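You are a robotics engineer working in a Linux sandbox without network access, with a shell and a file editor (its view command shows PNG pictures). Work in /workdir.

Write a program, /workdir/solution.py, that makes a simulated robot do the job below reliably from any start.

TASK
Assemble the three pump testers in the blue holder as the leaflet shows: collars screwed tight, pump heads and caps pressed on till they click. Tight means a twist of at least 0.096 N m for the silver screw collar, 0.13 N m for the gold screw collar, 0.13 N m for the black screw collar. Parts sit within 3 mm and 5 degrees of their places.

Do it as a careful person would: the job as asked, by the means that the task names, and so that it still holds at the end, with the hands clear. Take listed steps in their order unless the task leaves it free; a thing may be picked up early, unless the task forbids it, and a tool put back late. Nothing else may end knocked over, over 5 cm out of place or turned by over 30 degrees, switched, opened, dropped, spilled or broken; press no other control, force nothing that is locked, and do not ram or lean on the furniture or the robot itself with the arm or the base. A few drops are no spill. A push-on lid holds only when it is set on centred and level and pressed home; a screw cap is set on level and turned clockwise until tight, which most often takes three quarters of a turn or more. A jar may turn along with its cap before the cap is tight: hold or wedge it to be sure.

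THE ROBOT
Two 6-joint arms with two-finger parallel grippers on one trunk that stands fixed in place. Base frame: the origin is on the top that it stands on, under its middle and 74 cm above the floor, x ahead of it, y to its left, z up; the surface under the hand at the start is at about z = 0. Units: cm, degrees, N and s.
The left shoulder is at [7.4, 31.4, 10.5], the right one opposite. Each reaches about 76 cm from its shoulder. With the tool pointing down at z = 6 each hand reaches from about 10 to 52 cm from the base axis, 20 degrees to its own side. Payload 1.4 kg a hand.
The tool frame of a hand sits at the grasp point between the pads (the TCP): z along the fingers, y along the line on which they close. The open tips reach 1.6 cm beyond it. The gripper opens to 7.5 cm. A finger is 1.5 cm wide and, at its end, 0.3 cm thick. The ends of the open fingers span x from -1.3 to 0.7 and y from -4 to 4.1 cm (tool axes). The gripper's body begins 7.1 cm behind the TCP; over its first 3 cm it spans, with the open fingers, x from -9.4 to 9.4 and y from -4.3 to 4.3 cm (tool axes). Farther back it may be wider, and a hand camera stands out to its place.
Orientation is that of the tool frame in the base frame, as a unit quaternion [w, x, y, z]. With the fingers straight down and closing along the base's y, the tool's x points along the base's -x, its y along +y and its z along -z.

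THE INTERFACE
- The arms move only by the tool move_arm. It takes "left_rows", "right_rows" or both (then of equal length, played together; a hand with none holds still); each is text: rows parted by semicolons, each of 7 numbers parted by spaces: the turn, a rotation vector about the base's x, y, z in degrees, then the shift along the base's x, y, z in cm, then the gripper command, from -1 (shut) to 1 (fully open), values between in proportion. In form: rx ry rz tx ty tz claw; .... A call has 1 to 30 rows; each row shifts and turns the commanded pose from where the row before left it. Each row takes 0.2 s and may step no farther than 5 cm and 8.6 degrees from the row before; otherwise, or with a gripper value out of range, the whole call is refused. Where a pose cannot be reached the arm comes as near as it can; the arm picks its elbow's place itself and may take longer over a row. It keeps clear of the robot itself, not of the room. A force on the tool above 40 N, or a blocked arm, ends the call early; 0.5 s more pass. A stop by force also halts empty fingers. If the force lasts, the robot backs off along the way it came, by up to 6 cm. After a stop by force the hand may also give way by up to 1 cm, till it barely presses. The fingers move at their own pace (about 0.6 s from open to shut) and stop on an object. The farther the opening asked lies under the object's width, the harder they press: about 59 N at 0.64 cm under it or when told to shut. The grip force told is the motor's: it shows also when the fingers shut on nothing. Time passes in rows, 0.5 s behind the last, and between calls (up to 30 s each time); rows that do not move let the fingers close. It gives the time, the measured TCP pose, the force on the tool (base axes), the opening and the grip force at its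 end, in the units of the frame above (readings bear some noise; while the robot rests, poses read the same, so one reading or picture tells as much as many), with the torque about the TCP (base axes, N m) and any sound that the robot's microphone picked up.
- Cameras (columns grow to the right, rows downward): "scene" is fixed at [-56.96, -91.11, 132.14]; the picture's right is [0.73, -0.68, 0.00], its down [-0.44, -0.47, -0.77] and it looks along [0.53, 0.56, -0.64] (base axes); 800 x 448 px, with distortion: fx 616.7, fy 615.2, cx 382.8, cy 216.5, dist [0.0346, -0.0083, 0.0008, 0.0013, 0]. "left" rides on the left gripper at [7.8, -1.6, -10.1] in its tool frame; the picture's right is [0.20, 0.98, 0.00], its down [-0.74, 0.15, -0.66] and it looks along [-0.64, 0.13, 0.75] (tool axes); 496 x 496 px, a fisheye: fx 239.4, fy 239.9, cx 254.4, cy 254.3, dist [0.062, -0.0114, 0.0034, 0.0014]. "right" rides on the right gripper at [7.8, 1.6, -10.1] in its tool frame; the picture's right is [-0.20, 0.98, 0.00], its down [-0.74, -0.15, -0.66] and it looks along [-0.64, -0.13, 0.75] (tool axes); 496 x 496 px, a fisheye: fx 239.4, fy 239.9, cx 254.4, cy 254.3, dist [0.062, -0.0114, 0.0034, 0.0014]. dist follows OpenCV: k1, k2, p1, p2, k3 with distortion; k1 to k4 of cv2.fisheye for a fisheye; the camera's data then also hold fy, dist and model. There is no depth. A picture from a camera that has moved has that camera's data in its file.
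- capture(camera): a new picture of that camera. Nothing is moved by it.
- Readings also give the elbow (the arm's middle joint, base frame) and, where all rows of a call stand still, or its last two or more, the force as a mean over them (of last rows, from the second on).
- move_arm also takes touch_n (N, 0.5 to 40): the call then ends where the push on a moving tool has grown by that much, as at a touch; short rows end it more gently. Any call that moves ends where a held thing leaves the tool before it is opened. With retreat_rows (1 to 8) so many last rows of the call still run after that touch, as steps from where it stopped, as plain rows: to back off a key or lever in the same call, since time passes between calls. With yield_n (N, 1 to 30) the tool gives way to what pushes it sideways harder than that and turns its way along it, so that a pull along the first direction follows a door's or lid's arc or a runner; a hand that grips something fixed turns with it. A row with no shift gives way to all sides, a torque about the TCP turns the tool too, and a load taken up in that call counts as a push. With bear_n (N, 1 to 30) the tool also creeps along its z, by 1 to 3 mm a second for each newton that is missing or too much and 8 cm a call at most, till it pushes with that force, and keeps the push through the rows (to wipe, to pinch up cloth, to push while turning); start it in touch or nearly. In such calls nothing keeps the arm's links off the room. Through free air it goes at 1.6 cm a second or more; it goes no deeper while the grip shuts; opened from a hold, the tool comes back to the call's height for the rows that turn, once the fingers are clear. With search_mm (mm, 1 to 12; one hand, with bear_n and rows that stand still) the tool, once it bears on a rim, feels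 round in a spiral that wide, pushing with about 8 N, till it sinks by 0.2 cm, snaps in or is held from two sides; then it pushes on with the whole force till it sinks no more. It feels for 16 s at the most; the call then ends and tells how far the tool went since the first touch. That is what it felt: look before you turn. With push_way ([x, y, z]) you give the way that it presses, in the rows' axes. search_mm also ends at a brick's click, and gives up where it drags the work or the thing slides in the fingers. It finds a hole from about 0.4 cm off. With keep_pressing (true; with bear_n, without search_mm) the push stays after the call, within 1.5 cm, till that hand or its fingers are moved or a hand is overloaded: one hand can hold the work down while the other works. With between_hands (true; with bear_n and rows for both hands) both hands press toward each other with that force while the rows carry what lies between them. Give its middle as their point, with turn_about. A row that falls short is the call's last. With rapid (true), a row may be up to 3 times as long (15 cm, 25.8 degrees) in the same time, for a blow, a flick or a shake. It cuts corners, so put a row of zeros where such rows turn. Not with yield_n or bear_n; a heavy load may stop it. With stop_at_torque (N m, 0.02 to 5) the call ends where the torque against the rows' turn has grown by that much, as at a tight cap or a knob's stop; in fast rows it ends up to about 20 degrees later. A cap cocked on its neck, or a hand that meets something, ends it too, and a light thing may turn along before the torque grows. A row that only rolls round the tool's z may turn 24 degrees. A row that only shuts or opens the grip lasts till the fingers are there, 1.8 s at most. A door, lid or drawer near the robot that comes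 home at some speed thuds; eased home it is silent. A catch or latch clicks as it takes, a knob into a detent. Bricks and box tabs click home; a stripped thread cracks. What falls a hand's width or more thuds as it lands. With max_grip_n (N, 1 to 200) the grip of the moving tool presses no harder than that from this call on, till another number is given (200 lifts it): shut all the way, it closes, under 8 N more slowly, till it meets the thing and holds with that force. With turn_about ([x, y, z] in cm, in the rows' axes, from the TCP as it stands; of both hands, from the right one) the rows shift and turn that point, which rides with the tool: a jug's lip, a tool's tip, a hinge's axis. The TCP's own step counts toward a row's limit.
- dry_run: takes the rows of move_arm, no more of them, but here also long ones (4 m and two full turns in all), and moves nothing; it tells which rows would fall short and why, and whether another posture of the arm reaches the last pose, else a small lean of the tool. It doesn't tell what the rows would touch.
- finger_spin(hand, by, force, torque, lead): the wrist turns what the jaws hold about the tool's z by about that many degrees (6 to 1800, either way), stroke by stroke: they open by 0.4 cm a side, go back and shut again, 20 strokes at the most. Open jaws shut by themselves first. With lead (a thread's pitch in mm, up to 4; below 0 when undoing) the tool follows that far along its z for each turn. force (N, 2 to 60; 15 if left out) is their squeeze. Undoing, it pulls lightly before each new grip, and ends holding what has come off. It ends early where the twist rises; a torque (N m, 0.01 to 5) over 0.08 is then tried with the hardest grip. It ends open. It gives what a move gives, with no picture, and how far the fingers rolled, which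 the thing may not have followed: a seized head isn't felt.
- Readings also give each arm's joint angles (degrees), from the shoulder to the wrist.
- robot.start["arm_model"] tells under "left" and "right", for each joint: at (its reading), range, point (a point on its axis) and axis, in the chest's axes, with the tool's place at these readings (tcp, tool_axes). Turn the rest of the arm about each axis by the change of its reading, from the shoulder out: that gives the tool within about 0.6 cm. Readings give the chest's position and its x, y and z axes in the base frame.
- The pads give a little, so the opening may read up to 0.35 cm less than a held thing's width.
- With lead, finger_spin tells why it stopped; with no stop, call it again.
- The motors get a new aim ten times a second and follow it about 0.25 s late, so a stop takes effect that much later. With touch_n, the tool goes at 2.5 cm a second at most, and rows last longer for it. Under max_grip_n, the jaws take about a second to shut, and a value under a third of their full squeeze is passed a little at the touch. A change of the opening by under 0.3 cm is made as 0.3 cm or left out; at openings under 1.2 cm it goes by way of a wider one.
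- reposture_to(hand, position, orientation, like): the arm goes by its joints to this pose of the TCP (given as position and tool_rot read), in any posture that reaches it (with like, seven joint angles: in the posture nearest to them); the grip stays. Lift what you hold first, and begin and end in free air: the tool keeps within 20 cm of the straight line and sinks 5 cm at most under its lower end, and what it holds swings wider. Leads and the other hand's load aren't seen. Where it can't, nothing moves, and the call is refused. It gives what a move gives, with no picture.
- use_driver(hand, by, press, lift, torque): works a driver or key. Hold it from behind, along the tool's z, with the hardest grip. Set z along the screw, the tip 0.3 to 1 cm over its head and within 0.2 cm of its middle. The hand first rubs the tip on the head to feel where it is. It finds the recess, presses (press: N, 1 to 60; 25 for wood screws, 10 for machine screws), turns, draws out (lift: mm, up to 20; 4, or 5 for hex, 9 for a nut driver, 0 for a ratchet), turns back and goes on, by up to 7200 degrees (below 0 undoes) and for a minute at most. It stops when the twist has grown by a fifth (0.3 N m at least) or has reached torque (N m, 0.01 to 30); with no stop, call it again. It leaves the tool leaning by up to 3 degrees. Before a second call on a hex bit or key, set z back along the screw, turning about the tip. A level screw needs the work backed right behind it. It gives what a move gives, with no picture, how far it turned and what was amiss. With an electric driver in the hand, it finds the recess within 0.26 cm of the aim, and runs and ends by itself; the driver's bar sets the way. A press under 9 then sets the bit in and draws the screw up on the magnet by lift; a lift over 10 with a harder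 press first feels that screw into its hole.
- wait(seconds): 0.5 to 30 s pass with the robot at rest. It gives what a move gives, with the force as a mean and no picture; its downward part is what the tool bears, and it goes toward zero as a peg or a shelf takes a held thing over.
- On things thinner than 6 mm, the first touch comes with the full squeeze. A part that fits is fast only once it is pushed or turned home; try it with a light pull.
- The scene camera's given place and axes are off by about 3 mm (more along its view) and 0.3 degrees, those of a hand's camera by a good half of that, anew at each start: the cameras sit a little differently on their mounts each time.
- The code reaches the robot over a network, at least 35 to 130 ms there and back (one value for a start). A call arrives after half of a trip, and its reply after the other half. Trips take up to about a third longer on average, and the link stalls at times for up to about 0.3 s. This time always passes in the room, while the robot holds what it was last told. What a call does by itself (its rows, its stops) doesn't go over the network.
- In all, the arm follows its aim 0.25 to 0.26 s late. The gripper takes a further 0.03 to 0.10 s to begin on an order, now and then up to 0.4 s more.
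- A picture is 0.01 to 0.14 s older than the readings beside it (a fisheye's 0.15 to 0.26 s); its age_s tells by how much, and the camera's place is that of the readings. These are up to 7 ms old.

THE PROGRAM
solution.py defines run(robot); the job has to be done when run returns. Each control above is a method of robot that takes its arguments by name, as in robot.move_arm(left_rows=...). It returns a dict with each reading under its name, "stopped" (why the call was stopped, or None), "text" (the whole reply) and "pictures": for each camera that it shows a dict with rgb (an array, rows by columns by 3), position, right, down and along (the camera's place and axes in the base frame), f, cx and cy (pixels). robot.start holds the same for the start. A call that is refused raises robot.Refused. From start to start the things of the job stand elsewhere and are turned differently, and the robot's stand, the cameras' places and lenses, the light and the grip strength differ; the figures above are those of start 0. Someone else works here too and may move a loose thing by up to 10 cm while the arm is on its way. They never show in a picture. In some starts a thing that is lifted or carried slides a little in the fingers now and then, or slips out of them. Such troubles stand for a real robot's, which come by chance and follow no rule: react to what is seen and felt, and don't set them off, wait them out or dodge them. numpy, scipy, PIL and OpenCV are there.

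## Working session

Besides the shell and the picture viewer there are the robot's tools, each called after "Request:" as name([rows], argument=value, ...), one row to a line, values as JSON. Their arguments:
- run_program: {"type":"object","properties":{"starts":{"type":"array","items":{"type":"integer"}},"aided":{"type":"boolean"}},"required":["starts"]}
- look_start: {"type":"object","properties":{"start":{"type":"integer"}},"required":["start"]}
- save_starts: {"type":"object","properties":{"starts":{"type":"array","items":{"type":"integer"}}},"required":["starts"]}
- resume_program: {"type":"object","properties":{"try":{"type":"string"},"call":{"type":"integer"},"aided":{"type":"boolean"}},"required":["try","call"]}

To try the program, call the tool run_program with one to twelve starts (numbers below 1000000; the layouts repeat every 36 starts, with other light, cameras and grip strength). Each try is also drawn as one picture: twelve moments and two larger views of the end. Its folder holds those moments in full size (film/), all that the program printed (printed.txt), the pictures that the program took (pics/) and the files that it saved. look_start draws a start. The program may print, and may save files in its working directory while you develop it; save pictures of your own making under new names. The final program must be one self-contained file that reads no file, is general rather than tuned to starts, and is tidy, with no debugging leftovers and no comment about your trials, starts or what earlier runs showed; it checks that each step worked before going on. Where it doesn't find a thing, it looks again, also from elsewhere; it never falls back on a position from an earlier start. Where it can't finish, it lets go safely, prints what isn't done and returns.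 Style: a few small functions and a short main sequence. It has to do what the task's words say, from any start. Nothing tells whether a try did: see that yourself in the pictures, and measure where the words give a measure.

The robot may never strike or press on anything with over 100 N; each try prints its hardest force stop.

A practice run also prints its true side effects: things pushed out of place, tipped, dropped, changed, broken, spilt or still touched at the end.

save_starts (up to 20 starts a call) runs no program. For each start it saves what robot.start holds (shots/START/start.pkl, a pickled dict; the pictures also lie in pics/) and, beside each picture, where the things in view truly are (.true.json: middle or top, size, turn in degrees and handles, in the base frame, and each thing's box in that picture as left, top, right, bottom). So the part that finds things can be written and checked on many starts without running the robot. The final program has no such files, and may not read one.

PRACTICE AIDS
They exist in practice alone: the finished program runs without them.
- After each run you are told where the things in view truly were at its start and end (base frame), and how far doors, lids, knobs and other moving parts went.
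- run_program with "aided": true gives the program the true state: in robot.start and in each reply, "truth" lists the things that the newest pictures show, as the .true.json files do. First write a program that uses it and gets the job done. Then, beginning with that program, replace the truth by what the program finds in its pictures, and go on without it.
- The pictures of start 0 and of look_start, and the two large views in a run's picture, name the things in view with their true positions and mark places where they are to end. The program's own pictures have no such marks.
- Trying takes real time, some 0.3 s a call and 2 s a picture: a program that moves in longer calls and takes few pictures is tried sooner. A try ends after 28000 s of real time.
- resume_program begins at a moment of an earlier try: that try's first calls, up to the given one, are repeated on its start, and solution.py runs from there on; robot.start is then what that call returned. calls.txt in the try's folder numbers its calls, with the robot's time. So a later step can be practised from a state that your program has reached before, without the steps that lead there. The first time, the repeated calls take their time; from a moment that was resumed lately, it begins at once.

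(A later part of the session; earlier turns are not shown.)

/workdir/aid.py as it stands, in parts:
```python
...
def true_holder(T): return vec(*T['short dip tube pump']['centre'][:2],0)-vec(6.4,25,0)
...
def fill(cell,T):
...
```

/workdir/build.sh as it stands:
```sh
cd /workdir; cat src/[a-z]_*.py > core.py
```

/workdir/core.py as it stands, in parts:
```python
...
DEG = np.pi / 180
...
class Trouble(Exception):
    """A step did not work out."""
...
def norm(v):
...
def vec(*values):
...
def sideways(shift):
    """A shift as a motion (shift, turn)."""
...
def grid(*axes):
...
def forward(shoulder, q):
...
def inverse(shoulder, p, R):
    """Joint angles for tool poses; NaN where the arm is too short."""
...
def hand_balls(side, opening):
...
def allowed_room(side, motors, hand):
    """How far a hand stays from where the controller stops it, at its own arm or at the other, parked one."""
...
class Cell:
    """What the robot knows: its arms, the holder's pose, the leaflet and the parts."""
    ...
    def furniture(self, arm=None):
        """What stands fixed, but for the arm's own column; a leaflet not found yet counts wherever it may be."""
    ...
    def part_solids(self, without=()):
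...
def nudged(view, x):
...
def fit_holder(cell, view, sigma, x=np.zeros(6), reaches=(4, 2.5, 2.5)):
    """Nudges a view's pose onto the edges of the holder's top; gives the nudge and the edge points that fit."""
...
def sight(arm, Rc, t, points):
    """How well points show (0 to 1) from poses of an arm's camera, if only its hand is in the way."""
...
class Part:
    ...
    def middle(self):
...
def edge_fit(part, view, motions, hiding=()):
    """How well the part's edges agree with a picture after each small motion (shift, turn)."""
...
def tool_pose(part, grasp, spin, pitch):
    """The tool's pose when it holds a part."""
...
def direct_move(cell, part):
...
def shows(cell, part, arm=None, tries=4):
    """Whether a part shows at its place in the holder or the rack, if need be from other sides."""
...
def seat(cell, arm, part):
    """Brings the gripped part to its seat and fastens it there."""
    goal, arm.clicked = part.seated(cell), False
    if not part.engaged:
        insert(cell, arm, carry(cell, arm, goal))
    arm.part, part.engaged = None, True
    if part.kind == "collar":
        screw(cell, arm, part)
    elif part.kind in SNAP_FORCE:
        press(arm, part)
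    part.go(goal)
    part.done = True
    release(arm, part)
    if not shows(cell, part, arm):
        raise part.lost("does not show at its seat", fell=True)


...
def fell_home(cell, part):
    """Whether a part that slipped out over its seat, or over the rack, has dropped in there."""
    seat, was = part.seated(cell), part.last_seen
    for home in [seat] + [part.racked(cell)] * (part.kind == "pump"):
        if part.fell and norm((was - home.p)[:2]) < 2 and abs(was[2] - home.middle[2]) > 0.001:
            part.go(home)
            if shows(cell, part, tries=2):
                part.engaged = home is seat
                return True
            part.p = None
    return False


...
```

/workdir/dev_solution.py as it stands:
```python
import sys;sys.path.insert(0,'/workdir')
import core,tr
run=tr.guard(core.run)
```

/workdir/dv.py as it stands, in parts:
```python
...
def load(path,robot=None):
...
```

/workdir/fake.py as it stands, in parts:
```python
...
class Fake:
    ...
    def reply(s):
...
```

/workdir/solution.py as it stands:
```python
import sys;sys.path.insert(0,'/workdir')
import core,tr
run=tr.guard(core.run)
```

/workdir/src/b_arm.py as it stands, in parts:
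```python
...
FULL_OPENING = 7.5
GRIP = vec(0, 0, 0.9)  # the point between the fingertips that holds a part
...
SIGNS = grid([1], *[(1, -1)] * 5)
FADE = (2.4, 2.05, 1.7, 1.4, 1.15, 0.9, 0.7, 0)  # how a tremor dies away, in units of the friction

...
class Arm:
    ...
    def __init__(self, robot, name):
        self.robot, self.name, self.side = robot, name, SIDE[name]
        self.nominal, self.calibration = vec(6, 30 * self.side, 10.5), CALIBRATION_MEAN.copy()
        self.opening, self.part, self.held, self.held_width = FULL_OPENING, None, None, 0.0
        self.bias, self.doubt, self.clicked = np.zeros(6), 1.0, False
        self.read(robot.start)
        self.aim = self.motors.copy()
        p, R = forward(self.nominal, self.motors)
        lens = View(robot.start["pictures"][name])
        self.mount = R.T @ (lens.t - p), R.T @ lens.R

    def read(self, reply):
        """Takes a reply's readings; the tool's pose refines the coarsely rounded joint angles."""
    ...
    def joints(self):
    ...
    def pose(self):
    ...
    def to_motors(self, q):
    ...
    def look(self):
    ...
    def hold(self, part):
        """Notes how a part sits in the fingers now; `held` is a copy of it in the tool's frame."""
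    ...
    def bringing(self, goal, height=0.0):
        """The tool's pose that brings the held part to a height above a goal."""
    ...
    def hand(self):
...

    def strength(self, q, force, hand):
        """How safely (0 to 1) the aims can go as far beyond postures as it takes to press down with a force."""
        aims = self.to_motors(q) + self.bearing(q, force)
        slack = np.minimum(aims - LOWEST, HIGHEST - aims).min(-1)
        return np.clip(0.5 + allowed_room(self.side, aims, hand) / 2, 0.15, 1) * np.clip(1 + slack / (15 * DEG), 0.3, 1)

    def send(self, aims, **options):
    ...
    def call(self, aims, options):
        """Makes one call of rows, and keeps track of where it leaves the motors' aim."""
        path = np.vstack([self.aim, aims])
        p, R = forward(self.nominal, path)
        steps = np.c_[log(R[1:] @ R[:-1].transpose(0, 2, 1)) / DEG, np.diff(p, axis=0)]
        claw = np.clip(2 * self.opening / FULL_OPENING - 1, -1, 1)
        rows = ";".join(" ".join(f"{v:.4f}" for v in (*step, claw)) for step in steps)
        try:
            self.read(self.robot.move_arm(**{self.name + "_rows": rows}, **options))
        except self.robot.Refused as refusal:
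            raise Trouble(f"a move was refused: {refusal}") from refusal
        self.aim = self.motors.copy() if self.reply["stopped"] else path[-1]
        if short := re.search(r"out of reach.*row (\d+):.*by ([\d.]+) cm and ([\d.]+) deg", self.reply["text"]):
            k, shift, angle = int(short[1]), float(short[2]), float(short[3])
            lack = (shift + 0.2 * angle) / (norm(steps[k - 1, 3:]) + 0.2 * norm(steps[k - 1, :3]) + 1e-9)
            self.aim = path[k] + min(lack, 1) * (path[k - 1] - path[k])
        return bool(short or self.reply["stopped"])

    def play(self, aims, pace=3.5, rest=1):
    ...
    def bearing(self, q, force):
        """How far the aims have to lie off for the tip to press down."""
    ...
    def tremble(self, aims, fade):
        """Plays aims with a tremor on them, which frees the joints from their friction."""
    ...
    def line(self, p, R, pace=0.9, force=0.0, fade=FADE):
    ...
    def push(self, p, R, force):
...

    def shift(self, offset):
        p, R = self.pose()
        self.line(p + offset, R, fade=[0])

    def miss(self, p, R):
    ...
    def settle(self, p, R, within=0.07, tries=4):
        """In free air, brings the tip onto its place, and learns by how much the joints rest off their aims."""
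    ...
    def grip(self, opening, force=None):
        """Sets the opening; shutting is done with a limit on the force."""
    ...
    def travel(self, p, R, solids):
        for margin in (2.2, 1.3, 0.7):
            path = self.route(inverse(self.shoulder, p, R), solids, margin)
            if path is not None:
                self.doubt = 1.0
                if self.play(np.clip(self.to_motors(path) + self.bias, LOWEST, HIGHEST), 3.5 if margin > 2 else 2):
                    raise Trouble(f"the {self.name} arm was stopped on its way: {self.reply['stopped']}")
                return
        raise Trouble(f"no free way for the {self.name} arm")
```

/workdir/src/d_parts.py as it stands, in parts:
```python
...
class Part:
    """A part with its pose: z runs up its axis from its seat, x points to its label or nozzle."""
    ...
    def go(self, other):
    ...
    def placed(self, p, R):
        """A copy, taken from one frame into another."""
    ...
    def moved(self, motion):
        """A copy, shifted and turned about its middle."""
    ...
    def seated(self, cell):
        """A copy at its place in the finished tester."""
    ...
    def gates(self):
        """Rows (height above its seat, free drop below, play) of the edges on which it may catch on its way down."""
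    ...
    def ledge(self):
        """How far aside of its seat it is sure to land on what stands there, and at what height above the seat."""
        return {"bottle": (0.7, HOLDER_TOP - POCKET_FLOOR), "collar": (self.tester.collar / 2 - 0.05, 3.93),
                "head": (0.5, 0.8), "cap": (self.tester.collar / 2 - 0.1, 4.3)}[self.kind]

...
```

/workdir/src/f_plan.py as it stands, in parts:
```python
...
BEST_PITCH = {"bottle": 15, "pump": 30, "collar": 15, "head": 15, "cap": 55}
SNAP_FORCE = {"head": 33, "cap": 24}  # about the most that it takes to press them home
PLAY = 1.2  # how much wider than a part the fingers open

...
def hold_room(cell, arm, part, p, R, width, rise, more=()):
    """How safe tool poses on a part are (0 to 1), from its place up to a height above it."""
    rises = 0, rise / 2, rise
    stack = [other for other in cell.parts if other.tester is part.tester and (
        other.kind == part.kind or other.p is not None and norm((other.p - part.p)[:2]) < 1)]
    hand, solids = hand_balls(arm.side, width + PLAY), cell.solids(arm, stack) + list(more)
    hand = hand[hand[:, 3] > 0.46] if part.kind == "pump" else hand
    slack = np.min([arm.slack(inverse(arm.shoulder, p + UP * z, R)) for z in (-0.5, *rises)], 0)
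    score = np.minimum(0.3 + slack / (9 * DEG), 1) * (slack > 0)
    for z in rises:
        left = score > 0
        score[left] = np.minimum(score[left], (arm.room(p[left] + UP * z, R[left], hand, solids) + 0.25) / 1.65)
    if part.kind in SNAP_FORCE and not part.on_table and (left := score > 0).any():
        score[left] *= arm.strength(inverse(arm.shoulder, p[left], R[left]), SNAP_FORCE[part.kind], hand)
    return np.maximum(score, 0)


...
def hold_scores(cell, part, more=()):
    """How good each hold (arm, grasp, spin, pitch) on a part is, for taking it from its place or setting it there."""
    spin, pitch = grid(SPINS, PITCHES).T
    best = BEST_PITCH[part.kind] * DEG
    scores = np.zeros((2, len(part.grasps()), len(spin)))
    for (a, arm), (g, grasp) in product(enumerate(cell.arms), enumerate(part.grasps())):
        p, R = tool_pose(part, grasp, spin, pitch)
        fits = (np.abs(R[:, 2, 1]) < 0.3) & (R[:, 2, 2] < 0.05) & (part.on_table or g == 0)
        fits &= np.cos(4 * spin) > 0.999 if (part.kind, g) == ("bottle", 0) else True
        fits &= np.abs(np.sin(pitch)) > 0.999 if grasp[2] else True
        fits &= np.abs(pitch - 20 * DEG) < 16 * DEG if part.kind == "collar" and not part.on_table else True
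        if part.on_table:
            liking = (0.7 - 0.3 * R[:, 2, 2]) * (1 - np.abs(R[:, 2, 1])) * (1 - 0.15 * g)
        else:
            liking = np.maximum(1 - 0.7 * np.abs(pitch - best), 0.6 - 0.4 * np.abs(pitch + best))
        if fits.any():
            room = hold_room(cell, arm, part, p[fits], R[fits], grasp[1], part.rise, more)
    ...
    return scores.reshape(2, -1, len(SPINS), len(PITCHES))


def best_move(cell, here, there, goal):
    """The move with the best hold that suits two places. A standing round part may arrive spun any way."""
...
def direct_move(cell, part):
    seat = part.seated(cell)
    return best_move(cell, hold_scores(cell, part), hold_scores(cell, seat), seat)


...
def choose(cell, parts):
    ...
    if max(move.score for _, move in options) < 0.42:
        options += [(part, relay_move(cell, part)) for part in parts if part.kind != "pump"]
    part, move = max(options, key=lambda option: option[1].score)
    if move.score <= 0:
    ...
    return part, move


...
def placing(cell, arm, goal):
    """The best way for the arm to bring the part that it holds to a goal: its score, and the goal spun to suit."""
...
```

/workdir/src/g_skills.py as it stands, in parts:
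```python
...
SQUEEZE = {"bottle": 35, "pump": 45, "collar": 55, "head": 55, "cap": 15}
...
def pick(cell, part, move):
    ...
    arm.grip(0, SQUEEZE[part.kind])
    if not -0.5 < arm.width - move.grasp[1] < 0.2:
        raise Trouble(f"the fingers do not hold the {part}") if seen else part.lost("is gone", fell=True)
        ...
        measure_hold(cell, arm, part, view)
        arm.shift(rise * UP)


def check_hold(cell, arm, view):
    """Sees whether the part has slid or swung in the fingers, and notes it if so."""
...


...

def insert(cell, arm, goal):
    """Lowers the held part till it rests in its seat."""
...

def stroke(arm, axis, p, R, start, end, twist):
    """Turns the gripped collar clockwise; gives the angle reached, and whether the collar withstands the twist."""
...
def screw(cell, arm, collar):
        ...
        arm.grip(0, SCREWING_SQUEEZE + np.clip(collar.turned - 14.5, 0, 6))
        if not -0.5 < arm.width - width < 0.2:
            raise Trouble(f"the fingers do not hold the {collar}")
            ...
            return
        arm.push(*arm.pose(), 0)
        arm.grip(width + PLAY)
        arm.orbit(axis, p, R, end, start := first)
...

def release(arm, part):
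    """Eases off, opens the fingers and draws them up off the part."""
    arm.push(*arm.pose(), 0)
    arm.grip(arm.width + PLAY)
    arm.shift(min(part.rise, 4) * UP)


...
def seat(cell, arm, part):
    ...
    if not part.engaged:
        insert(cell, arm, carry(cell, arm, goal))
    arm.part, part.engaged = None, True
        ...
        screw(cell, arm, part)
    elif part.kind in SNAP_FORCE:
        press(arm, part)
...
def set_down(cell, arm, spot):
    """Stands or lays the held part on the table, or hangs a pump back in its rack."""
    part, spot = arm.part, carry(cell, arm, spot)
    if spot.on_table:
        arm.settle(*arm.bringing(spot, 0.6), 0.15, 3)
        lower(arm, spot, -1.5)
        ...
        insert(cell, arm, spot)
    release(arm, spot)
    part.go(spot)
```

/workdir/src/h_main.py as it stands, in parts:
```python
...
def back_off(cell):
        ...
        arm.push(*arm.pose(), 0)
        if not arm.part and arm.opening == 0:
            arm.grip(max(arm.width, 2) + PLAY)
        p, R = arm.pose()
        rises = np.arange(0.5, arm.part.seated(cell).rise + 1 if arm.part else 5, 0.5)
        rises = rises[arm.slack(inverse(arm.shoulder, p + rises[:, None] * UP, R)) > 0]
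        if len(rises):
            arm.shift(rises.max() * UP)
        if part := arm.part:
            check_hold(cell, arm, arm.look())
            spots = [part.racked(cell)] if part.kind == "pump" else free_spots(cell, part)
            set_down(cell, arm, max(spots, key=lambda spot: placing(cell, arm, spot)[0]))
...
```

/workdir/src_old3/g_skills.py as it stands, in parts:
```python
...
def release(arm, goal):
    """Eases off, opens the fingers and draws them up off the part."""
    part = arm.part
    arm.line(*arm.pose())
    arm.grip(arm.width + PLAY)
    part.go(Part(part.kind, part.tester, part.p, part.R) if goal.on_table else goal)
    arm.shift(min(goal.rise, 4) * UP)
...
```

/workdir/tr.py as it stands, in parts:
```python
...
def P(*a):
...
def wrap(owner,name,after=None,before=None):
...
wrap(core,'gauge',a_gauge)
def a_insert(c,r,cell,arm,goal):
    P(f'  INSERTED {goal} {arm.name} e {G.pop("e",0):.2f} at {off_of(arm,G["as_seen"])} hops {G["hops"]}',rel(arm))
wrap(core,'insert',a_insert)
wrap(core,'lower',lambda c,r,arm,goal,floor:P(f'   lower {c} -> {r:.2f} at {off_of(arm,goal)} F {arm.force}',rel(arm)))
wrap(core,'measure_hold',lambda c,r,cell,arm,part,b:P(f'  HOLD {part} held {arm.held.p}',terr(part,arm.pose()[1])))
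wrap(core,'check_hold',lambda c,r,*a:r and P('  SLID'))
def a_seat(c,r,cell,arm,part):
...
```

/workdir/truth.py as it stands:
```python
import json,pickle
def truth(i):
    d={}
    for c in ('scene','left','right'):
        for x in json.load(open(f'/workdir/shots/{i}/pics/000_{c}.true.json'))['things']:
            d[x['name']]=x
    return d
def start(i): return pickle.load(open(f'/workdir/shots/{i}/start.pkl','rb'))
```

```bash
cd /workdir; python3 p4.py 2>&1 | cut -c1-220; cat n6.py; grep -h "lower insert" runs/031_start*/trace.txt runs/030_*/trace.txt | wc -l; for s in runs/031_start* runs/030_*; do grep -E "lower insert|INSERTED" $s/trace.txt | awk '/lower insert/{h=$6} /INSERTED/{printf "%s:%s(e%s) ", substr($5,1,2),h,$8} END{print ""}'; done
```

```text
collar 26 ['bottle', 'pump', 'collar', 'head'] 
     across [-1.18 -0.04] resid 0.084 max 0.18 | along [ 0.83 -0.47 -0.01] resid 0.113 max 0.24
collar 26 ['pump', 'collar', 'head'] 
     across [-1.16 -0.04] resid 0.077 max 0.18 | along [ 0.78 -0.45  0.01] resid 0.115 max 0.25
collar 26 ['pump', 'head'] 
     across [-1.16 -0.04] resid 0.077 max 0.18 | along [ 0.78 -0.45  0.01] resid 0.115 max 0.25
head 21 ['bottle', 'pump', 'collar', 'head'] 
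     across [-1.24 -0.02] resid 0.136 max 0.36 | along [ 0.69 -0.08  0.1 ] resid 0.148 max 0.40
head 21 ['pump', 'collar', 'head'] 
     across [-1.14 -0.03] resid 0.137 max 0.35 | along [0.72 0.1  0.1 ] resid 0.148 max 0.33
head 21 ['pump', 'head'] 
     across [-1.05 -0.02] resid 0.161 max 0.42 | along [ 0.69 -0.12  0.09] resid 0.148 max 0.37
head 21 ['collar'] 
     across [-1.24 -0.03] resid 0.128 max 0.32 | along [0.71 0.06 0.1 ] resid 0.149 max 0.34
cap 12 ['bottle', 'pump', 'collar', 'head'] 
     across [-1.3  -0.03] resid 0.094 max 0.16 | along [ 0.6  -0.65  0.29] resid 0.127 max 0.26
cap 12 ['pump', 'collar', 'head'] 
     across [-1.03 -0.03] resid 0.112 max 0.17 | along [ 0.76 -0.56  0.29] resid 0.129 max 0.23
cap 12 ['pump', 'head'] 
     across [-0.77 -0.  ] resid 0.110 max 0.19 | along [ 0.46 -0.5   0.25] resid 0.141 max 0.34
cap 12 ['collar'] 
     across [-1.29 -0.03] resid 0.113 max 0.17 | along [ 0.6  -0.53  0.33] resid 0.133 max 0.27
import re,sys,numpy as np
np.set_printoptions(precision=2,suppress=True,linewidth=200)
D={}
for run in sys.argv[1:]:
    e=0
    for l in open(f'runs/{run}/trace.txt'):
        if 'PICK' in l: e=0; g=None
        m=re.search(r'lower gauge -> \S+ .*TRUE \[(.*?)\]',l)
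        if m: g=float(m[1].split()[2])
        m=re.search(r'GAUGE \w+ (\w+) e (\S+)',l)
        if m: e=float(m[2])
        m=re.search(r'PECK \w+ (\w+) gate (\S+) -> (\S+) (\w+) at \[(.*?)\] TRUE \[(.*?)\]',l)
        if m and m[4]=='True': last=(m[1],e,*(np.array(m[5].split(),float)-np.array(m[6].split(),float)[:2]),*np.array(m[5].split(),float),g or 0)
        m=re.search(r'INSERTED.*hops (\d+)',l)
        if m: D.setdefault(last[0],[]).append(last[1:]+(int(m[1]),))
for k,v in D.items():
    v=np.array(v); print(k,len(v),'e %.2f+-%.2f'%(v[:,0].mean(),v[:,0].std()),'across %.2f+-%.2f'%(v[:,2].mean(),v[:,2].std()),'true ledge %.2f+-%.2f'%(v[:,5].mean(),v[:,5].std()),'hops',v[:,6].astype(int))
    if v[:,0].std()>0:
        c=np.polyfit(v[:,0],v[:,1],1); print('   along = %.2f e + %.2f  resid %.2f (raw %.2f+-%.2f)'%(*c,(v[:,1]-np.polyval(c,v[:,0])).std(),v[:,1].mean(),v[:,1].std()))
    else: print('   along %.2f+-%.2f'%(v[:,1].mean(),v[:,1].std()))
106
bo:0.01(e0.24) bo:0.00(e0.12) bo:0.09(e-0.21) pu:0.01(e0.00) pu:0.05(e0.00) pu:-0.01(e0.00) co:0.66(e0.08) co:0.65(e-0.25) co:0.60(e0.24) he:0.11(e-0.07) 
bo:-0.05(e-0.43) bo:0.01(e0.05) bo:0.04(e0.29) pu:0.29(e0.00) pu:0.22(e0.00) pu:-0.01(e0.00) co:0.68(e-0.41) co:0.15(e0.00) co:0.58(e0.02) he:0.14(e-0.21) he:0.12(e-0.07) he:0.19(e0.00) 
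bo:-0.00(e-0.03) bo:0.02(e0.04) bo:0.89(e0.15) pu:0.12(e0.00) pu:0.18(e0.00) pu:0.10(e0.00) co:0.68(e-0.25) co:0.63(e-0.06) co:0.50(e0.00) he:0.13(e-0.05) he:0.10(e0.06) he:0.12(e-0.13) ca:0.14(e-0.07) ca:0.25(e-0.01) ca:0.14(e-0.06) 
bo:-0.01(e-0.26) bo:0.59(e-0.63) bo:-0.01(e0.17) pu:0.22(e0.00) pu:0.15(e0.00) pu:0.04(e0.00) co:0.61(e-0.21) co:0.61(e-0.42) co:0.60(e-0.14) he:0.11(e-0.25) he:0.20(e-0.16) he:0.43(e0.26) 
bo:0.06(e-0.44) bo:-0.01(e-0.03) bo:-0.04(e0.08) pu:0.03(e0.00) pu:-0.12(e0.00) pu:0.04(e0.00) co:0.61(e0.01) co:0.62(e0.08) co:0.22(e0.24) he:0.10(e0.10) he:0.10(e-0.22) he:0.40(e-0.51) 
bo:-0.02(e-0.37) bo:0.01(e-0.36) bo:0.00(e-0.33) pu:-0.05(e0.00) pu:0.00(e0.00) pu:0.08(e0.00) co:0.65(e-0.04) co:0.62(e-0.22) co:0.65(e-0.11) he:0.30(e-0.39) he:0.13(e-0.39) he:0.13(e-0.58) ca:0.22(e-0.02) ca:0.15(e-0.03) ca:0.18(e-0.01) 
bo:0.00(e-0.35) bo:0.09(e-0.04) bo:0.02(e0.03) pu:0.09(e0.00) pu:0.11(e0.00) pu:-0.09(e0.00) co:0.67(e-0.40) co:0.67(e0.11) co:0.68(e-0.23) he:0.17(e0.24) he:0.17(e-0.21) he:0.18(e-0.21) ca:0.16(e-0.11) ca:0.18(e-0.10) ca:0.20(e-0.11) 
bo:-0.05(e-0.27) bo:0.02(e-0.25) bo:-0.03(e-0.01) pu:0.02(e0.00) pu:0.02(e0.00) pu:0.01(e0.00) co:0.67(e-0.38) co:0.66(e-0.46) co:0.64(e-0.44) he:0.15(e-0.25) he:0.20(e-0.32) he:0.40(e-0.96) ca:0.09(e0.05) ca:0.19(e0.05) ca:0.16(e0.02) 
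```

```bash
cd /workdir; cp -r src src_old7; python3 - <<'EOF'
import re
def sub(path,old,new,count=1):
    s=open(path).read()
    assert s.count(old)>=1,(path,old)
    assert count!=1 or s.count(old)==1,(path,old,s.count(old))
    open(path,'w').write(s.replace(old,new))
A='src/b_arm.py'
sub(A,'''        self.bias, self.doubt, self.clicked = np.zeros(6), 1.0, False
''','''        self.bias, self.doubt, self.clicked, self.adrift = np.zeros(6), 1.0, False, False
''')
sub(A,'''    def strength(self, q, force, hand):
        """How safely (0 to 1) the aims can go as far beyond postures as it takes to press down with a force."""
        aims = self.to_motors(q) + self.bearing(q, force)
        slack = np.minimum(aims - LOWEST, HIGHEST - aims).min(-1)
        return np.clip(0.5 + allowed_room(self.side, aims, hand) / 2, 0.15, 1) * np.clip(1 + slack / (15 * DEG), 0.3, 1)
''','''    def strength(self, q, hand):
        """How hard postures can press down before their aims lie where the controller does not follow them."""
        motors, able, strength = self.to_motors(q), np.ones(len(q), bool), np.zeros(len(q))
        for force in PRESSES:
            aims = motors + self.bias + self.bearing(q, force)
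            able &= norm(forward(self.nominal, aims)[0] - forward(self.nominal, motors)[0]) < 10.8
            able &= (np.minimum(aims - LOWEST, HIGHEST - aims).min(-1) > -2 * DEG) & (allowed_room(self.side, aims, hand) > -0.3)
            strength[able] = force
        return strength
''')
sub(A,'''FADE = (2.4''','''PRESSES = range(6, 43, 3)
FADE = (2.4''')
sub(A,'''        self.aim = self.motors.copy() if self.reply["stopped"] else path[-1]
''','''        self.aim = self.motors + self.bias if self.reply["stopped"] else path[-1]
''')
sub(A,'''        return bool(short or self.reply["stopped"])
''','''        self.adrift |= (stopped := bool(short or self.reply["stopped"]))
        return stopped
''')
sub(A,'''    def shift(self, offset):
        p, R = self.pose()
        self.line(p + offset, R, fade=[0])
''','''    def regain(self):
        """A stop leaves the motors' aim unknown; where the joints come to rest in free air shows it."""
        if self.adrift:
            self.tremble(self.aim[None], FADE)
            self.aim, self.adrift = self.motors + self.bias, False

    def lift(self, height):
        """Goes straight up, as far as the arm reaches."""
        p, R = self.pose()
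        places = p + np.linspace(0, height, 9)[:, None] * UP
        places = places[self.slack(inverse(self.shoulder, places, R)) > -DEG]
        if len(places):
            self.line(places[-1], R, fade=[0])
        self.regain()
''')
sub(A,'''        for margin in (2.2, 1.3, 0.7):
''','''        self.regain()
        for margin in (2.2, 1.3, 0.7):
''')
F='src/f_plan.py'
sub(F,'''SNAP_FORCE = {"head": 33, "cap": 24}  # about the most that it takes to press them home
''','''PRESSED = ("head", "cap")
''')
sub(F,'''    if part.kind in SNAP_FORCE and not part.on_table and (left := score > 0).any():
        score[left] *= arm.strength(inverse(arm.shoulder, p[left], R[left]), SNAP_FORCE[part.kind], hand)
''','''    if part.kind in PRESSED and not part.on_table and (left := score > 0).any():
        strength = np.minimum(arm.strength(inverse(arm.shoulder, p[left], R[left]), hand) / 36, 1)
        score[left] *= 0.05 + 0.95 * strength ** 3 if part.engaged else 0.7 + 0.3 * strength
''')
sub(F,'''    best = BEST_PITCH[part.kind] * DEG
''','''    best = (15 if part.engaged else BEST_PITCH[part.kind]) * DEG
''')
sub(F,'''    seat = part.seated(cell)
    return best_move(cell, hold_scores(cell, part), hold_scores(cell, seat), seat)
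''','''    seat, here = part.seated(cell), hold_scores(cell, part)
    return best_move(cell, here, here if part.engaged else hold_scores(cell, seat), seat)
''')
sub(F,'''for part in parts if part.kind != "pump"]''','''for part in parts if part.kind != "pump" and not part.engaged]''')
D='src/d_parts.py'
sub(D,'"head": (0.5, 0.8)','"head": (0.6, 0.8)')
G='src/g_skills.py'
s=open(G).read()
a=s.index('def check_hold'); b=s.index('def stroke')
new='''def has_slid(cell, arm):
    """Sees whether the part has slid or swung in the fingers, and notes it if so. They hide too much of a head."""
    if (part := arm.part).kind == "head":
        return False
    view, (p, R), hiding = arm.look(), arm.pose(), cell.part_solids([part])
    swing = np.r_[np.cross(R[:, 1], part.middle - p - R @ GRIP), R[:, 1]]
    slide = 2.5 if part.kind == "bottle" else 1.2
    near = fit(part, view, [sideways(0.08 * R[:, 1]), 0.15 * MOTIONS[2], 1.5 * DEG * swing], (3, 5, 3), hiding)[1]
    seen, score = fit(part, view, [slide * MOTIONS[2], 24 * DEG * swing], (41, 25), hiding)
    if score < max(1.15 * near + 0.03, 0.28):
        return False
    part.go(seen)
    arm.hold(part)
    return True


# ---------------------------------------------------------------- seating a part

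REST = {"bottle": 0, "pump": 0, "collar": 0.6, "head": 0.1, "cap": 0.1}  # above its seat, before it is fastened
HOPS = sorted(grid(range(-5, 6), range(-2, 3)) @ [(1, 0), (0.5, 0.87)], key=lambda hop: norm(hop * vec(1, 1.4)))[:23]
FIRM_SQUEEZE = 36
SCREWING_SQUEEZE = 21  # the fingers slip before the thread can come to harm


def as_seen(cell, view, part):
    """A part that is fixed to the holder, moved to where a picture shows the holder to be."""
    nudge, edges = fit_holder(cell, view, np.repeat([0.3 * DEG, 0.2], 3))
    Rc, t = nudged(view, nudge * (len(edges) > 25))
    return Part(part.kind, part.tester, view.t + view.R @ Rc.T @ (part.p - t), part.R)


def stack_lean(cell, view, goal, seen):
    """How the parts below a goal lean in their pocket: the shift for each cm above the holder."""
    leans = grid(*[np.linspace(-4, 4, 33) * DEG] * 2, [0])
    turns, pivot = np.cross(UP, leans), seen.p + (HOLDER_TOP - goal.p[2]) * UP
    scores = -0.02 * (norm(leans) / (2 * DEG)) ** 2
    for part in cell.parts:
        if part.tester is goal.tester and part.done:
            shifted = part.placed(seen.p - goal.p, np.eye(3))
            motions = np.c_[np.cross(turns, shifted.middle - pivot), turns]
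            scores += edge_fit(shifted, view, motions, cell.furniture() + cell.part_solids([part]))
    return leans[scores.argmax()]


def carry(cell, arm, goal):
    """Takes the held part over a goal; gives the goal, spun to suit the hold."""
    for _ in range(3):
        score, spun = placing(cell, arm, goal)
        if score <= 0:
            raise Trouble(f"no room to put the {goal} down as it is held")
        cell.go(arm, *arm.bringing(spun, goal.rise))
        if not has_slid(cell, arm):
            return spun
    raise Trouble(f"the {goal} does not stay still in the fingers")


def height_over(arm, goal):
    return (arm.part.p - goal.p)[2]


def lower(arm, goal, floor):
    """Lowers the held part over a goal till it rests on something or gets to a floor; gives its height."""
    height, before = height_over(arm, goal), np.inf
    while floor < height < before - 0.25:
        arm.line(*arm.bringing(goal, max(height - 0.6, floor - 0.3)), 0.25, 0, FADE[4:])
        height, before = height_over(arm, goal), height
    return height


def hand_axes(arm, goal):
    """The level directions, over a goal, toward the hand's camera and along the line on which the fingers close."""
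    closing = arm.bringing(goal)[1][:, 1]
    return np.array([np.cross(UP, closing), closing])


def beside(arm, goal, along, across):
    return goal.moved(sideways(vec(along, across) @ hand_axes(arm, goal)))


def room_over(cell, arm, goal, height):
    p, R = arm.bringing(goal, height)
    return hold_room(cell, arm, goal, p[None], R[None], arm.width, 0.5)[0]


def touch_down(cell, arm, goal):
    """Sets the held part on the ledge beside the opening; gives by how much it lands higher than thought."""
    (aside, height), errors = goal.ledge(), []
    way = max((1, -1), key=lambda way: room_over(cell, arm, beside(arm, goal, 0, way * aside), height))
    for more in (0, 0.35, -0.35):
        spot = beside(arm, goal, 0, way * (aside + more))
        arm.settle(*arm.bringing(spot, height + 0.9), 0.15, 2)
        errors.append(lower(arm, spot, height - 1) - height)
        arm.line(*arm.bringing(spot, height + max(errors[-1], 0) + 0.6), fade=[0])
        if errors[-1] > -0.5:
            break
    return max(errors) * (max(errors) > -1)


def gauge(cell, arm, goal):
    """The goal as it is seen from close by and felt. An error in height shows one along the line of sight."""
    height, axes = goal.ledge()[1], hand_axes(arm, goal)
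    arm.settle(*arm.bringing(goal, height + 0.9), 0.3, 2)
    view = arm.look()
    seen = as_seen(cell, view, goal)
    lean = axes @ stack_lean(cell, view, goal, seen) * (goal.p[2] + height - HOLDER_TOP)
    seen = beside(arm, seen, *lean * vec(0.45, 1.15))
    error, ray = touch_down(cell, arm, seen), view.t - arm.part.p
    along = 0.75 * np.clip(ray @ axes[0] / max(ray[2], 1), -1.2, 1.2) * np.clip(error, -0.6, 0.6)
    seen = beside(arm, seen.moved(sideways(error * UP)), along - (0.25 if goal.kind == "cap" else 0.07), 0)
    arm.line(*arm.bringing(seen, height + 0.6), fade=[0])
    return seen


def peck(arm, goal, gate, drop):
    """Lowers the held part gently from just above an edge; gives how far it gets past."""
    arm.settle(*arm.bringing(goal, gate + 0.25 + drop / 3), 0.1, 2)
    return gate - lower(arm, goal, gate - 0.7 * drop)


def feel_in(cell, arm, goal, gate, drop, play):
    """Gets the held part past an edge, trying ever farther to the side; gives the goal as it was felt, or None."""
    for k, hop in enumerate(hop for hop in HOPS if play * norm(hop) < 1.1):
        aim = beside(arm, goal, *play * hop)
        depth = peck(arm, aim, gate, drop)
        if goal.kind != "collar" and (depth > drop / 2 or k % 4 == 1) and has_slid(cell, arm) or depth < -drop / 2:
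            break
        if depth > drop / 2:
            return aim
        arm.line(*arm.bringing(aim, gate + 0.25 + drop / 3), fade=[0])
    return None


def goes_in(cell, arm, goal):
    """Lowers the held part into its seat; tells whether it has come to rest there."""
    rest, seen = REST[goal.kind], gauge(cell, arm, goal) if goal.kind != "pump" else None
    for gate in goal.gates():
        if goal.kind == "pump":
            arm.settle(*arm.bringing(goal, gate[0] + 0.9), 0.3, 2)
            seen = as_seen(cell, arm.look(), goal)
        if not (felt := feel_in(cell, arm, seen, *gate)):
            return False
    if lower(arm, felt, rest - 0.8) > rest + 0.45:
        arm.line(*arm.bringing(felt, rest), 0.5, 8)
    return -0.6 < height_over(arm, felt) - rest < 0.9


def insert(cell, arm, goal):
    """Takes the held part to a seat and puts it in, starting afresh from above if it does not go."""
    for _ in range(3):
        spun = carry(cell, arm, goal)
        cell.tried.append((str(goal), arm, *arm.bringing(spun)))
        arm.grip(0, max(SQUEEZE[goal.kind], FIRM_SQUEEZE))
        if goes_in(cell, arm, spun):
            return
        arm.lift(goal.rise - height_over(arm, goal))
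    raise Trouble(f"the {goal} does not go in")


def press(arm, part):
    """Pushes the gripped part down harder and harder, as far as the posture allows, till it clicks."""
    arm.grip(0, max(SQUEEZE[part.kind], FIRM_SQUEEZE + 6))
    (p, R), most = arm.pose(), arm.strength(arm.joints()[None], arm.hand())[0]
    for force in PRESSES:
        if arm.clicked or force > most or norm(arm.force) > 36 or arm.push(vec(*p[:2], arm.pose()[0][2]), R, force):
            break
    if not arm.clicked:
        raise Trouble(f"the {part} does not click")


'''
open(G,'w').write(s[:a]+new+s[b:])
sub(G,'arm.shift(rise * UP)','arm.lift(rise)')
sub(G,'''if not -0.5 < arm.width - width < 0.2:''','''if not -0.5 < arm.width - width < 0.45:''')
sub(G,'''    if not -0.5 < arm.width - move.grasp[1] < 0.2:''','''    if not -0.5 < arm.width - move.grasp[1] < (0.45 if part.engaged else 0.2):''')
sub(G,'''def release(arm, part):
    """Eases off, opens the fingers and draws them up off the part."""
    arm.push(*arm.pose(), 0)
    arm.grip(arm.width + PLAY)
    arm.shift(min(part.rise, 4) * UP)
''','''def release(arm, height):
    """Eases off, opens the fingers (wider if the arm may drift) and draws them up."""
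    p, R = arm.pose()
    arm.push(p, R, 0)
    arm.grip(min(max(arm.width, 1) + PLAY * (2.5 if arm.adrift else 1), FULL_OPENING))
    if arm.adrift:
        arm.regain()
        arm.line(p, R)
    arm.lift(height)
''')
sub(G,'insert(cell, arm, carry(cell, arm, goal))','insert(cell, arm, goal)')
sub(G,'elif part.kind in SNAP_FORCE:','elif part.kind in PRESSED:')
sub(G,'''    release(arm, part)
    if not shows''','''    release(arm, min(part.rise, 4))
    if not shows''')
sub(G,'''    part, spot = arm.part, carry(cell, arm, spot)
    if spot.on_table:
''','''    part = arm.part
    if spot.on_table:
        spot = carry(cell, arm, spot)
''')
sub(G,'release(arm, spot)','release(arm, 4)')
H='src/h_main.py'
s=open(H).read()
a=s.index('        arm.push(*arm.pose(), 0)\n        if not arm.part'); b=s.index('            spots = [part.racked')
s=s[:a]+'''        if not arm.part and arm.opening == 0:
            release(arm, 4.5)
        else:
            arm.lift(arm.part.seated(cell).rise + 0.5 if arm.part else 4.5)
        if part := arm.part:
            has_slid(cell, arm)
'''+s[b:]
open(H,'w').write(s)
EOF
grep -n "shift(\|check_hold\|SNAP_FORCE" src/*.py; sed -n '/def back_off/,/^def next/p' src/h_main.py
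```

```text
def back_off(cell):
    """After a trouble: lifts the working hand clear, and puts down what it holds."""
    for arm in cell.arms:
        if arm.is_parked:
            continue
        if not arm.part and arm.opening == 0:
            release(arm, 4.5)
        else:
            arm.lift(arm.part.seated(cell).rise + 0.5 if arm.part else 4.5)
        if part := arm.part:
            has_slid(cell, arm)
            spots = [part.racked(cell)] if part.kind == "pump" else free_spots(cell, part)
            set_down(cell, arm, max(spots, key=lambda spot: placing(cell, arm, spot)[0]))


def next_move(cell, parts):
```

```bash
cd /workdir; for k in bottle pump collar head cap; do echo $k; grep -h "fit shows .* $k " runs/031_start*/trace.txt runs/030_*/trace.txt | awk '{printf "%s/%s ", $8,$10} END{print ""}'; done; cat dv.py | head -60
```

```text
bottle
0.45/0.49 0.55/0.45 0.52/0.28 0.50/0.34 0.59/0.44 0.53/0.38 0.52/0.35 0.60/0.44 0.40/0.34 0.57/0.47 0.52/0.25 0.58/0.48 0.48/0.33 0.58/0.49 0.52/0.36 0.48/0.33 0.51/0.59 0.52/0.45 
pump
0.36/0.03 0.41/0.42 0.34/0.51 0.38/0.15 0.38/0.36 0.42/0.50 0.39/0.25 0.37/0.50 0.39/0.52 0.39/0.21 0.36/0.34 0.37/0.44 0.34/0.22 0.39/0.42 0.38/0.51 0.42/0.08 0.38/0.42 0.41/0.42 
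collar
0.50/0.52 0.45/0.44 0.53/0.48 0.47/0.57 0.55/0.57 0.50/0.60 0.45/0.58 0.57/0.56 0.48/0.45 0.52/0.60 0.56/0.52 0.37/0.58 0.45/0.32 0.38/0.58 0.50/0.58 0.42/0.58 0.51/0.28 0.50/0.60 
head
0.42/0.53 0.28/0.50 0.50/0.56 0.47/0.54 0.63/0.41 0.45/0.58 0.54/0.21 0.14/0.01 0.11/0.23 0.63/0.38 0.36/0.51 0.32/0.45 0.51/0.30 0.56/0.18 
cap
0.51/0.59 0.51/0.32 0.42/0.55 0.30/0.36 0.33/0.56 0.36/0.55 
"""dev helpers: spy on the robot, checkpoints"""
import pickle, io, time, os, numpy as np
class Spy:
    def __init__(s, robot):
        s.robot=robot; s.start=robot.start; s.Refused=robot.Refused; s.n=0; s.log=[]; s.truth={}; s.clock=0; s.say=print
        s.note(robot.start)
    def note(s,r):
        t=r.get('truth')
        if t:
            for x in (t['things'] if isinstance(t,dict) else t): s.truth[x['name']]=dict(x,n=s.n)
        if 'clock' in r: s.clock=r['clock']
    def __getattr__(s,name):
        if name.startswith('__'): raise AttributeError(name)
        f=getattr(s.robot,name)
        def call(**k):
            r=f(**k); s.n+=1; s.note(r)
            s.log.append(dict(n=s.n,name=name,args=k,r={a:b for a,b in r.items() if a!='pictures'}))
            if name!='capture':
                odd=[l for l in r['text'].split('\n') if l.strip() and not l.startswith(('left_','right_','chest','clock')) and 'joints allow' not in l and not l.startswith('stops so far')]
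                if odd or r['stopped']: s.say('  !!','|'.join(odd),'| stopped:',r['stopped'])
            return r
        return call
class P(pickle.Pickler):
    def persistent_id(s,o): return 'robot' if isinstance(o,Spy) else None
    def reducer_override(s,o):
        if isinstance(o,np.ndarray) and o.dtype==np.float32 and o.ndim==3 and o.shape[2]==3 and o.shape[0]>400:
            import cv2
            return unpng,(cv2.imencode('.png',o.astype(np.uint8))[1].tobytes(),)
        return NotImplemented
def unpng(b):
    import cv2
    return cv2.imdecode(np.frombuffer(b,np.uint8),1).astype(np.float32)
def save(obj,path):
    with open(path,'wb') as f: P(f).dump(obj)
def load(path,robot=None):
    class U(pickle.Unpickler):
        def persistent_load(s,i): return robot
    with open(path,'rb') as f: return U(f).load()
def checkpoint(cell,name,**extra):
    r=cell.robot
    save(dict(cell=cell,n=r.n,truth=r.truth,**extra),f'ck_{name}.pkl')
    print(f'CHECKPOINT {name} call {r.n} clock {r.clock}',flush=True)
def restore(path,robot):
    d=load(path,robot); robot.n=d['n']; robot.truth=d['truth']; return d
def dump(robot): pickle.dump(robot.log,open('log.pkl','wb'))
```

```bash
cd /workdir; cat > ed.py <<'EOF'
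def sub(path,old,new,count=1):
    s=open(path).read()
    assert s.count(old)>=1,(path,old)
    assert count!=1 or s.count(old)==1,(path,old,s.count(old))
    open(path,'w').write(s.replace(old,new))
A,B,C,D,E,F,G,H=[f'src/{n}.py' for n in 'a_base b_arm c_cell d_parts e_sight f_plan g_skills h_main'.split()]
EOF
python3 - <<'EOF'
from ed import *
sub(H,'abs(was[2] - home.middle[2]) > 0.001','was[2] > home.middle[2]')
sub(G,'max(SQUEEZE[part.kind], FIRM_SQUEEZE + 6)','max(SQUEEZE[part.kind], FIRM_SQUEEZE)')
sub(G,'    if not shows(cell, part, arm):','    if part.kind not in PRESSED and not shows(cell, part, arm):')
sub(G,'''        arm.lift(goal.rise - height_over(arm, goal))
''','''        arm.lift(goal.rise - height_over(arm, goal))
    if goal.kind == "head" and arm.part.fell:  # its two ends look alike, so it may have landed the other way up
        arm.part.go(arm.part.moved(np.r_[0, 0, 0, np.pi * arm.part.R[:, 0]]))
        arm.hold(arm.part)
''')
T='tr.py'
sub(T,"wrap(core,'check_hold'","wrap(core,'has_slid'")
sub(T,"""def a_insert(c,r,cell,arm,goal):
    P(f'  INSERTED {goal} {arm.name}""","""wrap(core,'stack_lean',lambda c,r,cell,view,goal,seen:P('  lean',hand_axes(view.arm,goal)@r/DEG))
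wrap(Arm,'regain',before=lambda c,arm:arm.adrift and P('   REGAIN',c,(arm.aim-arm.motors-arm.bias)/DEG))
wrap(core,'press',before=lambda c,arm,part:P('  PRESS strength',arm.strength(arm.joints()[None],arm.hand())))
def a_insert(c,r,cell,arm,goal):
    G['sum']=G.get('sum',[])+['!']*(not r)
    P(f'  INSERTED {goal} {r} {arm.name}""")
sub(T,"wrap(core,'insert',a_insert)","wrap(core,'goes_in',a_insert)")
sub(T,"""wrap(core,'check_hold',""","",0) if 0 else None
EOF
sh build.sh; python3 -c "import core, tr"; cat m1.py; cat db.py
```

```text
import sys,time
from core import *
import core,aid,dv,os
from fake import Fake
from truth import truth
np.set_printoptions(precision=1,suppress=True,linewidth=200)
for i in map(int,sys.argv[1:]):
    r=Fake(i); cell=Cell(r); T=truth(i); T.update(dv.load(f'cells/{i}.pkl')[1] if os.path.exists(f'cells/{i}.pkl') else {}); h=aid.true_holder(T); cell.holder=vec(h[0],h[1],0); aid.fill(cell,T); cell.unknown_height=0
    if any(p.p is None for p in cell.parts): print(i,'missing',[str(p) for p in cell.parts if p.p is None]); cell.parts=[p for p in cell.parts if p.p is not None]
    out=[] if cell.leaflet is not None else ['no leaflet']; t=time.time()
    for n in range(30):
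        left=[p for p in cell.parts if not p.done]
        if not left: break
        try:
            early=hemmed_in(cell) if not any(p.done for p in cell.parts) else None
            part,m=early or choose(cell,[p for p in left if p.kind==left[0].kind])
        except Trouble as e: out.append(f'FAIL {e} {left[0].middle}'); left[0].done=True; continue
        if m.goal.on_table or m.score<0.5: out.append(f'{part}{" E" if early else ""} {m.arm.name} {m.score:.2f} at {part.middle}'+(f' -> {m.goal.middle}' if m.goal.on_table else ''))
        part.go(m.goal); part.done=not m.goal.on_table
    print(i,f'{time.time()-t:.0f}s',*out,sep='\n    ',flush=True)
"""load the recorded shots of a traced run"""
import pickle,cv2,glob
from ov import *
import tr as _tr
import importlib,core
def load(run,callers=None):
    out=[]
    files=sorted((f for f in glob.glob(f'runs/{run}/pics/*.png') if '/000_' not in f),key=lambda f:int(f.split('/')[-1].split('_')[0]))
    S=pickle.load(open(f'runs/{run}/shots.pkl','rb')); files=files[len(files)-len(S):]
    for s,f in zip(S,files):
        assert f.endswith(s['arm']+'.png'); f=[f]
        if callers and s['caller'] not in callers: continue
        s['cell']=cell=_tr.unlight(s['cell']); v=View.__new__(View); v.__dict__.update(s['view']); del v.n
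        v.arm=cell.arms[s['arm']=='right']; s['file']=f[0]; s['v']=v; s['run']=run
        s['p']=cell.parts[s['part']] if s['part'] is not None else None
        out.append(s)
    return out
def pix(s):
    v=s['v']; v.rgb=cv2.imread(s['file'])[...,::-1].astype(np.float32); v.field=v.wood=None; return v
def tpos(s,part=None):
    x=s['truth'].get(aid.name(part or s['p'])); return np.array(x['centre'])-s['off'],x
```

```bash
cd /workdir; python3 - <<'EOF'
from ed import *
sub(B,'''        motors, able, strength = self.to_motors(q), np.ones(len(q), bool), np.zeros(len(q))
        for force in PRESSES:
            aims = motors + self.bias + self.bearing(q, force)
            able &= norm(forward(self.nominal, aims)[0] - forward(self.nominal, motors)[0]) < 10.8
''','''        motors, bearing, able, strength = self.to_motors(q), self.bearing(q, 1), True, np.zeros(len(q))
        for force in PRESSES:
            aims = motors + self.bias + force * bearing
            able &= norm(forward(self.nominal, aims)[0] - forward(self.nominal, motors)[0]) < 10.8
''')
EOF
sh build.sh; time python3 m1.py 6 16 10 0 26 31 2>&1 | cut -c1-150
cat > q1.py <<'EOF'
import sys,time
from core import *
import core,aid,dv,os
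from fake import Fake
from truth import truth
np.set_printoptions(precision=2,suppress=True,linewidth=200)
for i in range(36):
    r=Fake(i); cell=Cell(r); T=truth(i); T.update(dv.load(f'cells/{i}.pkl')[1] if os.path.exists(f'cells/{i}.pkl') else {}); h=aid.true_holder(T); cell.holder=vec(h[0],h[1],0); aid.fill(cell,T); cell.unknown_height=0
    for p in cell.parts: p.go(p.seated(cell)); p.done=True
    out=[]
    for p in cell.parts[9:]:
        p.engaged=True
        m=direct_move(cell,p); q=inverse(m.arm.shoulder,*tool_pose(p,m.grasp,m.spin,m.pitch))
        out.append(f'{m.score:.2f}/{m.pitch/DEG:.0f}/{m.arm.strength(q[None],hand_balls(m.arm.side,3))[0]:.0f}')
    print(i,cell.holder,*out,flush=True)
EOF
python3 q1.py
```

```text
6
    66s
    foundation bottle left 0.31 at [ 15.7 -29.5   4.6] -> [21.7 46.9  4.6]
    serum cap left 0.52 at [16.6  0.3  1.4] -> [19.7 52.2  1.4]
    cleanser cap left 0.17 at [33.   7.8  1.7] -> [ 20.6 -16.6   1.7]
16 missing ['cleanser pump']
16
    46s
    cleanser cap E left 0.15 at [37.3 10.4  1.7] -> [22.6 34.8  1.7]
    foundation cap left 0.58 at [14.7  6.4  1.6] -> [19.6 29.3  1.6]
10
    55s
    serum cap left 0.59 at [18.5 36.5  1.4] -> [19.1 45.7  1.4]
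    cleanser cap right 0.26 at [24.   6.2  1.7] -> [ 25.9 -31.4   1.7]
0
    46s
    foundation cap E left 0.20 at [37.5 29.1  1.6] -> [ 25.2 -22.8   1.6]
    cleanser cap left 0.40 at [38.  17.4  1.7] -> [17.4 56.4  1.7]
26
    54s
    serum head left 0.44 at [11.4 23.7  0.8]
    foundation cap left 0.59 at [20.3 20.6  1.6] -> [23.1 58.8  1.6]
    serum cap left 0.49 at [19.5 30.7  1.4] -> [19.1 49.4  1.4]
31
    27s
    cleanser head left 0.11 at [12.9 26.7  0.8]
0 [31.6 18.   0. ] 1.00/15/42 1.00/15/42 1.00/15/42 1.00/15/42 1.00/15/42 0.93/15/42
1 [31.6 18.   0. ] 1.00/15/42 1.00/15/42 1.00/15/42 1.00/15/42 1.00/15/42 0.93/15/42
2 [31.6 18.   0. ] 1.00/15/42 1.00/15/42 1.00/15/42 1.00/15/42 1.00/15/42 0.93/15/42
3 [31.6 18.   0. ] 1.00/15/42 1.00/15/42 1.00/15/42 1.00/15/42 1.00/15/42 0.93/15/42
4 [31.6 18.   0. ] 1.00/15/42 1.00/15/42 1.00/15/42 1.00/15/42 1.00/15/42 0.93/15/42
5 [ 31.6 -22.    0. ] 1.00/15/42 1.00/15/42 1.00/15/42 1.00/15/42 1.00/15/42 1.00/15/42
6 [26.6 13.   0. ] 1.00/15/42 1.00/15/42 1.00/15/42 1.00/15/42 1.00/15/42 0.93/15/42
7 [ 31.6 -22.    0. ] 1.00/15/42 1.00/15/42 1.00/15/42 1.00/15/42 1.00/15/42 1.00/15/42
8 [31.6 -2.   0. ] 1.00/15/42 1.00/15/36 1.00/15/42 1.00/15/42 0.93/20/36 0.97/15/42
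9 [ 31.6 -12.    0. ] 1.00/15/36 1.00/15/42 1.00/15/42 1.00/15/42 1.00/15/42 1.00/15/42
10 [31.6  8.   0. ] 1.00/15/42 1.00/15/42 1.00/15/39 1.00/15/42 1.00/15/42 0.69/20/33
real	4m55.106s
user	4m54.724s
sys	0m0.116s
Traceback (most recent call last):
  File "/workdir/q1.py", line 8, in <module>
    r=Fake(i); cell=Cell(r); T=truth(i); T.update(dv.load(f'cells/{i}.pkl')[1] if os.path.exists(f'cells/{i}.pkl') else {}); h=aid.true_holder(T); cell.holder=vec(h[0],h[1],0); aid.fill(cell,T); cell.unknown_height=0
                                                                                                                               ~~~~~~~~~~~~~~~^^^
  File "/workdir/aid.py", line 6, in true_holder
    def true_holder(T): return vec(*T['short dip tube pump']['centre'][:2],0)-vec(6.4,25,0)
                                    ~^^^^^^^^^^^^^^^^^^^^^^^
KeyError: 'short dip tube pump'
```

```bash
cd /workdir; cp dev_solution.py solution.py; free -m
```

```text
               total        used        free      shared  buff/cache   available
Mem:            3984         361        3459          13         399        3622
Swap:              0           0           0
```

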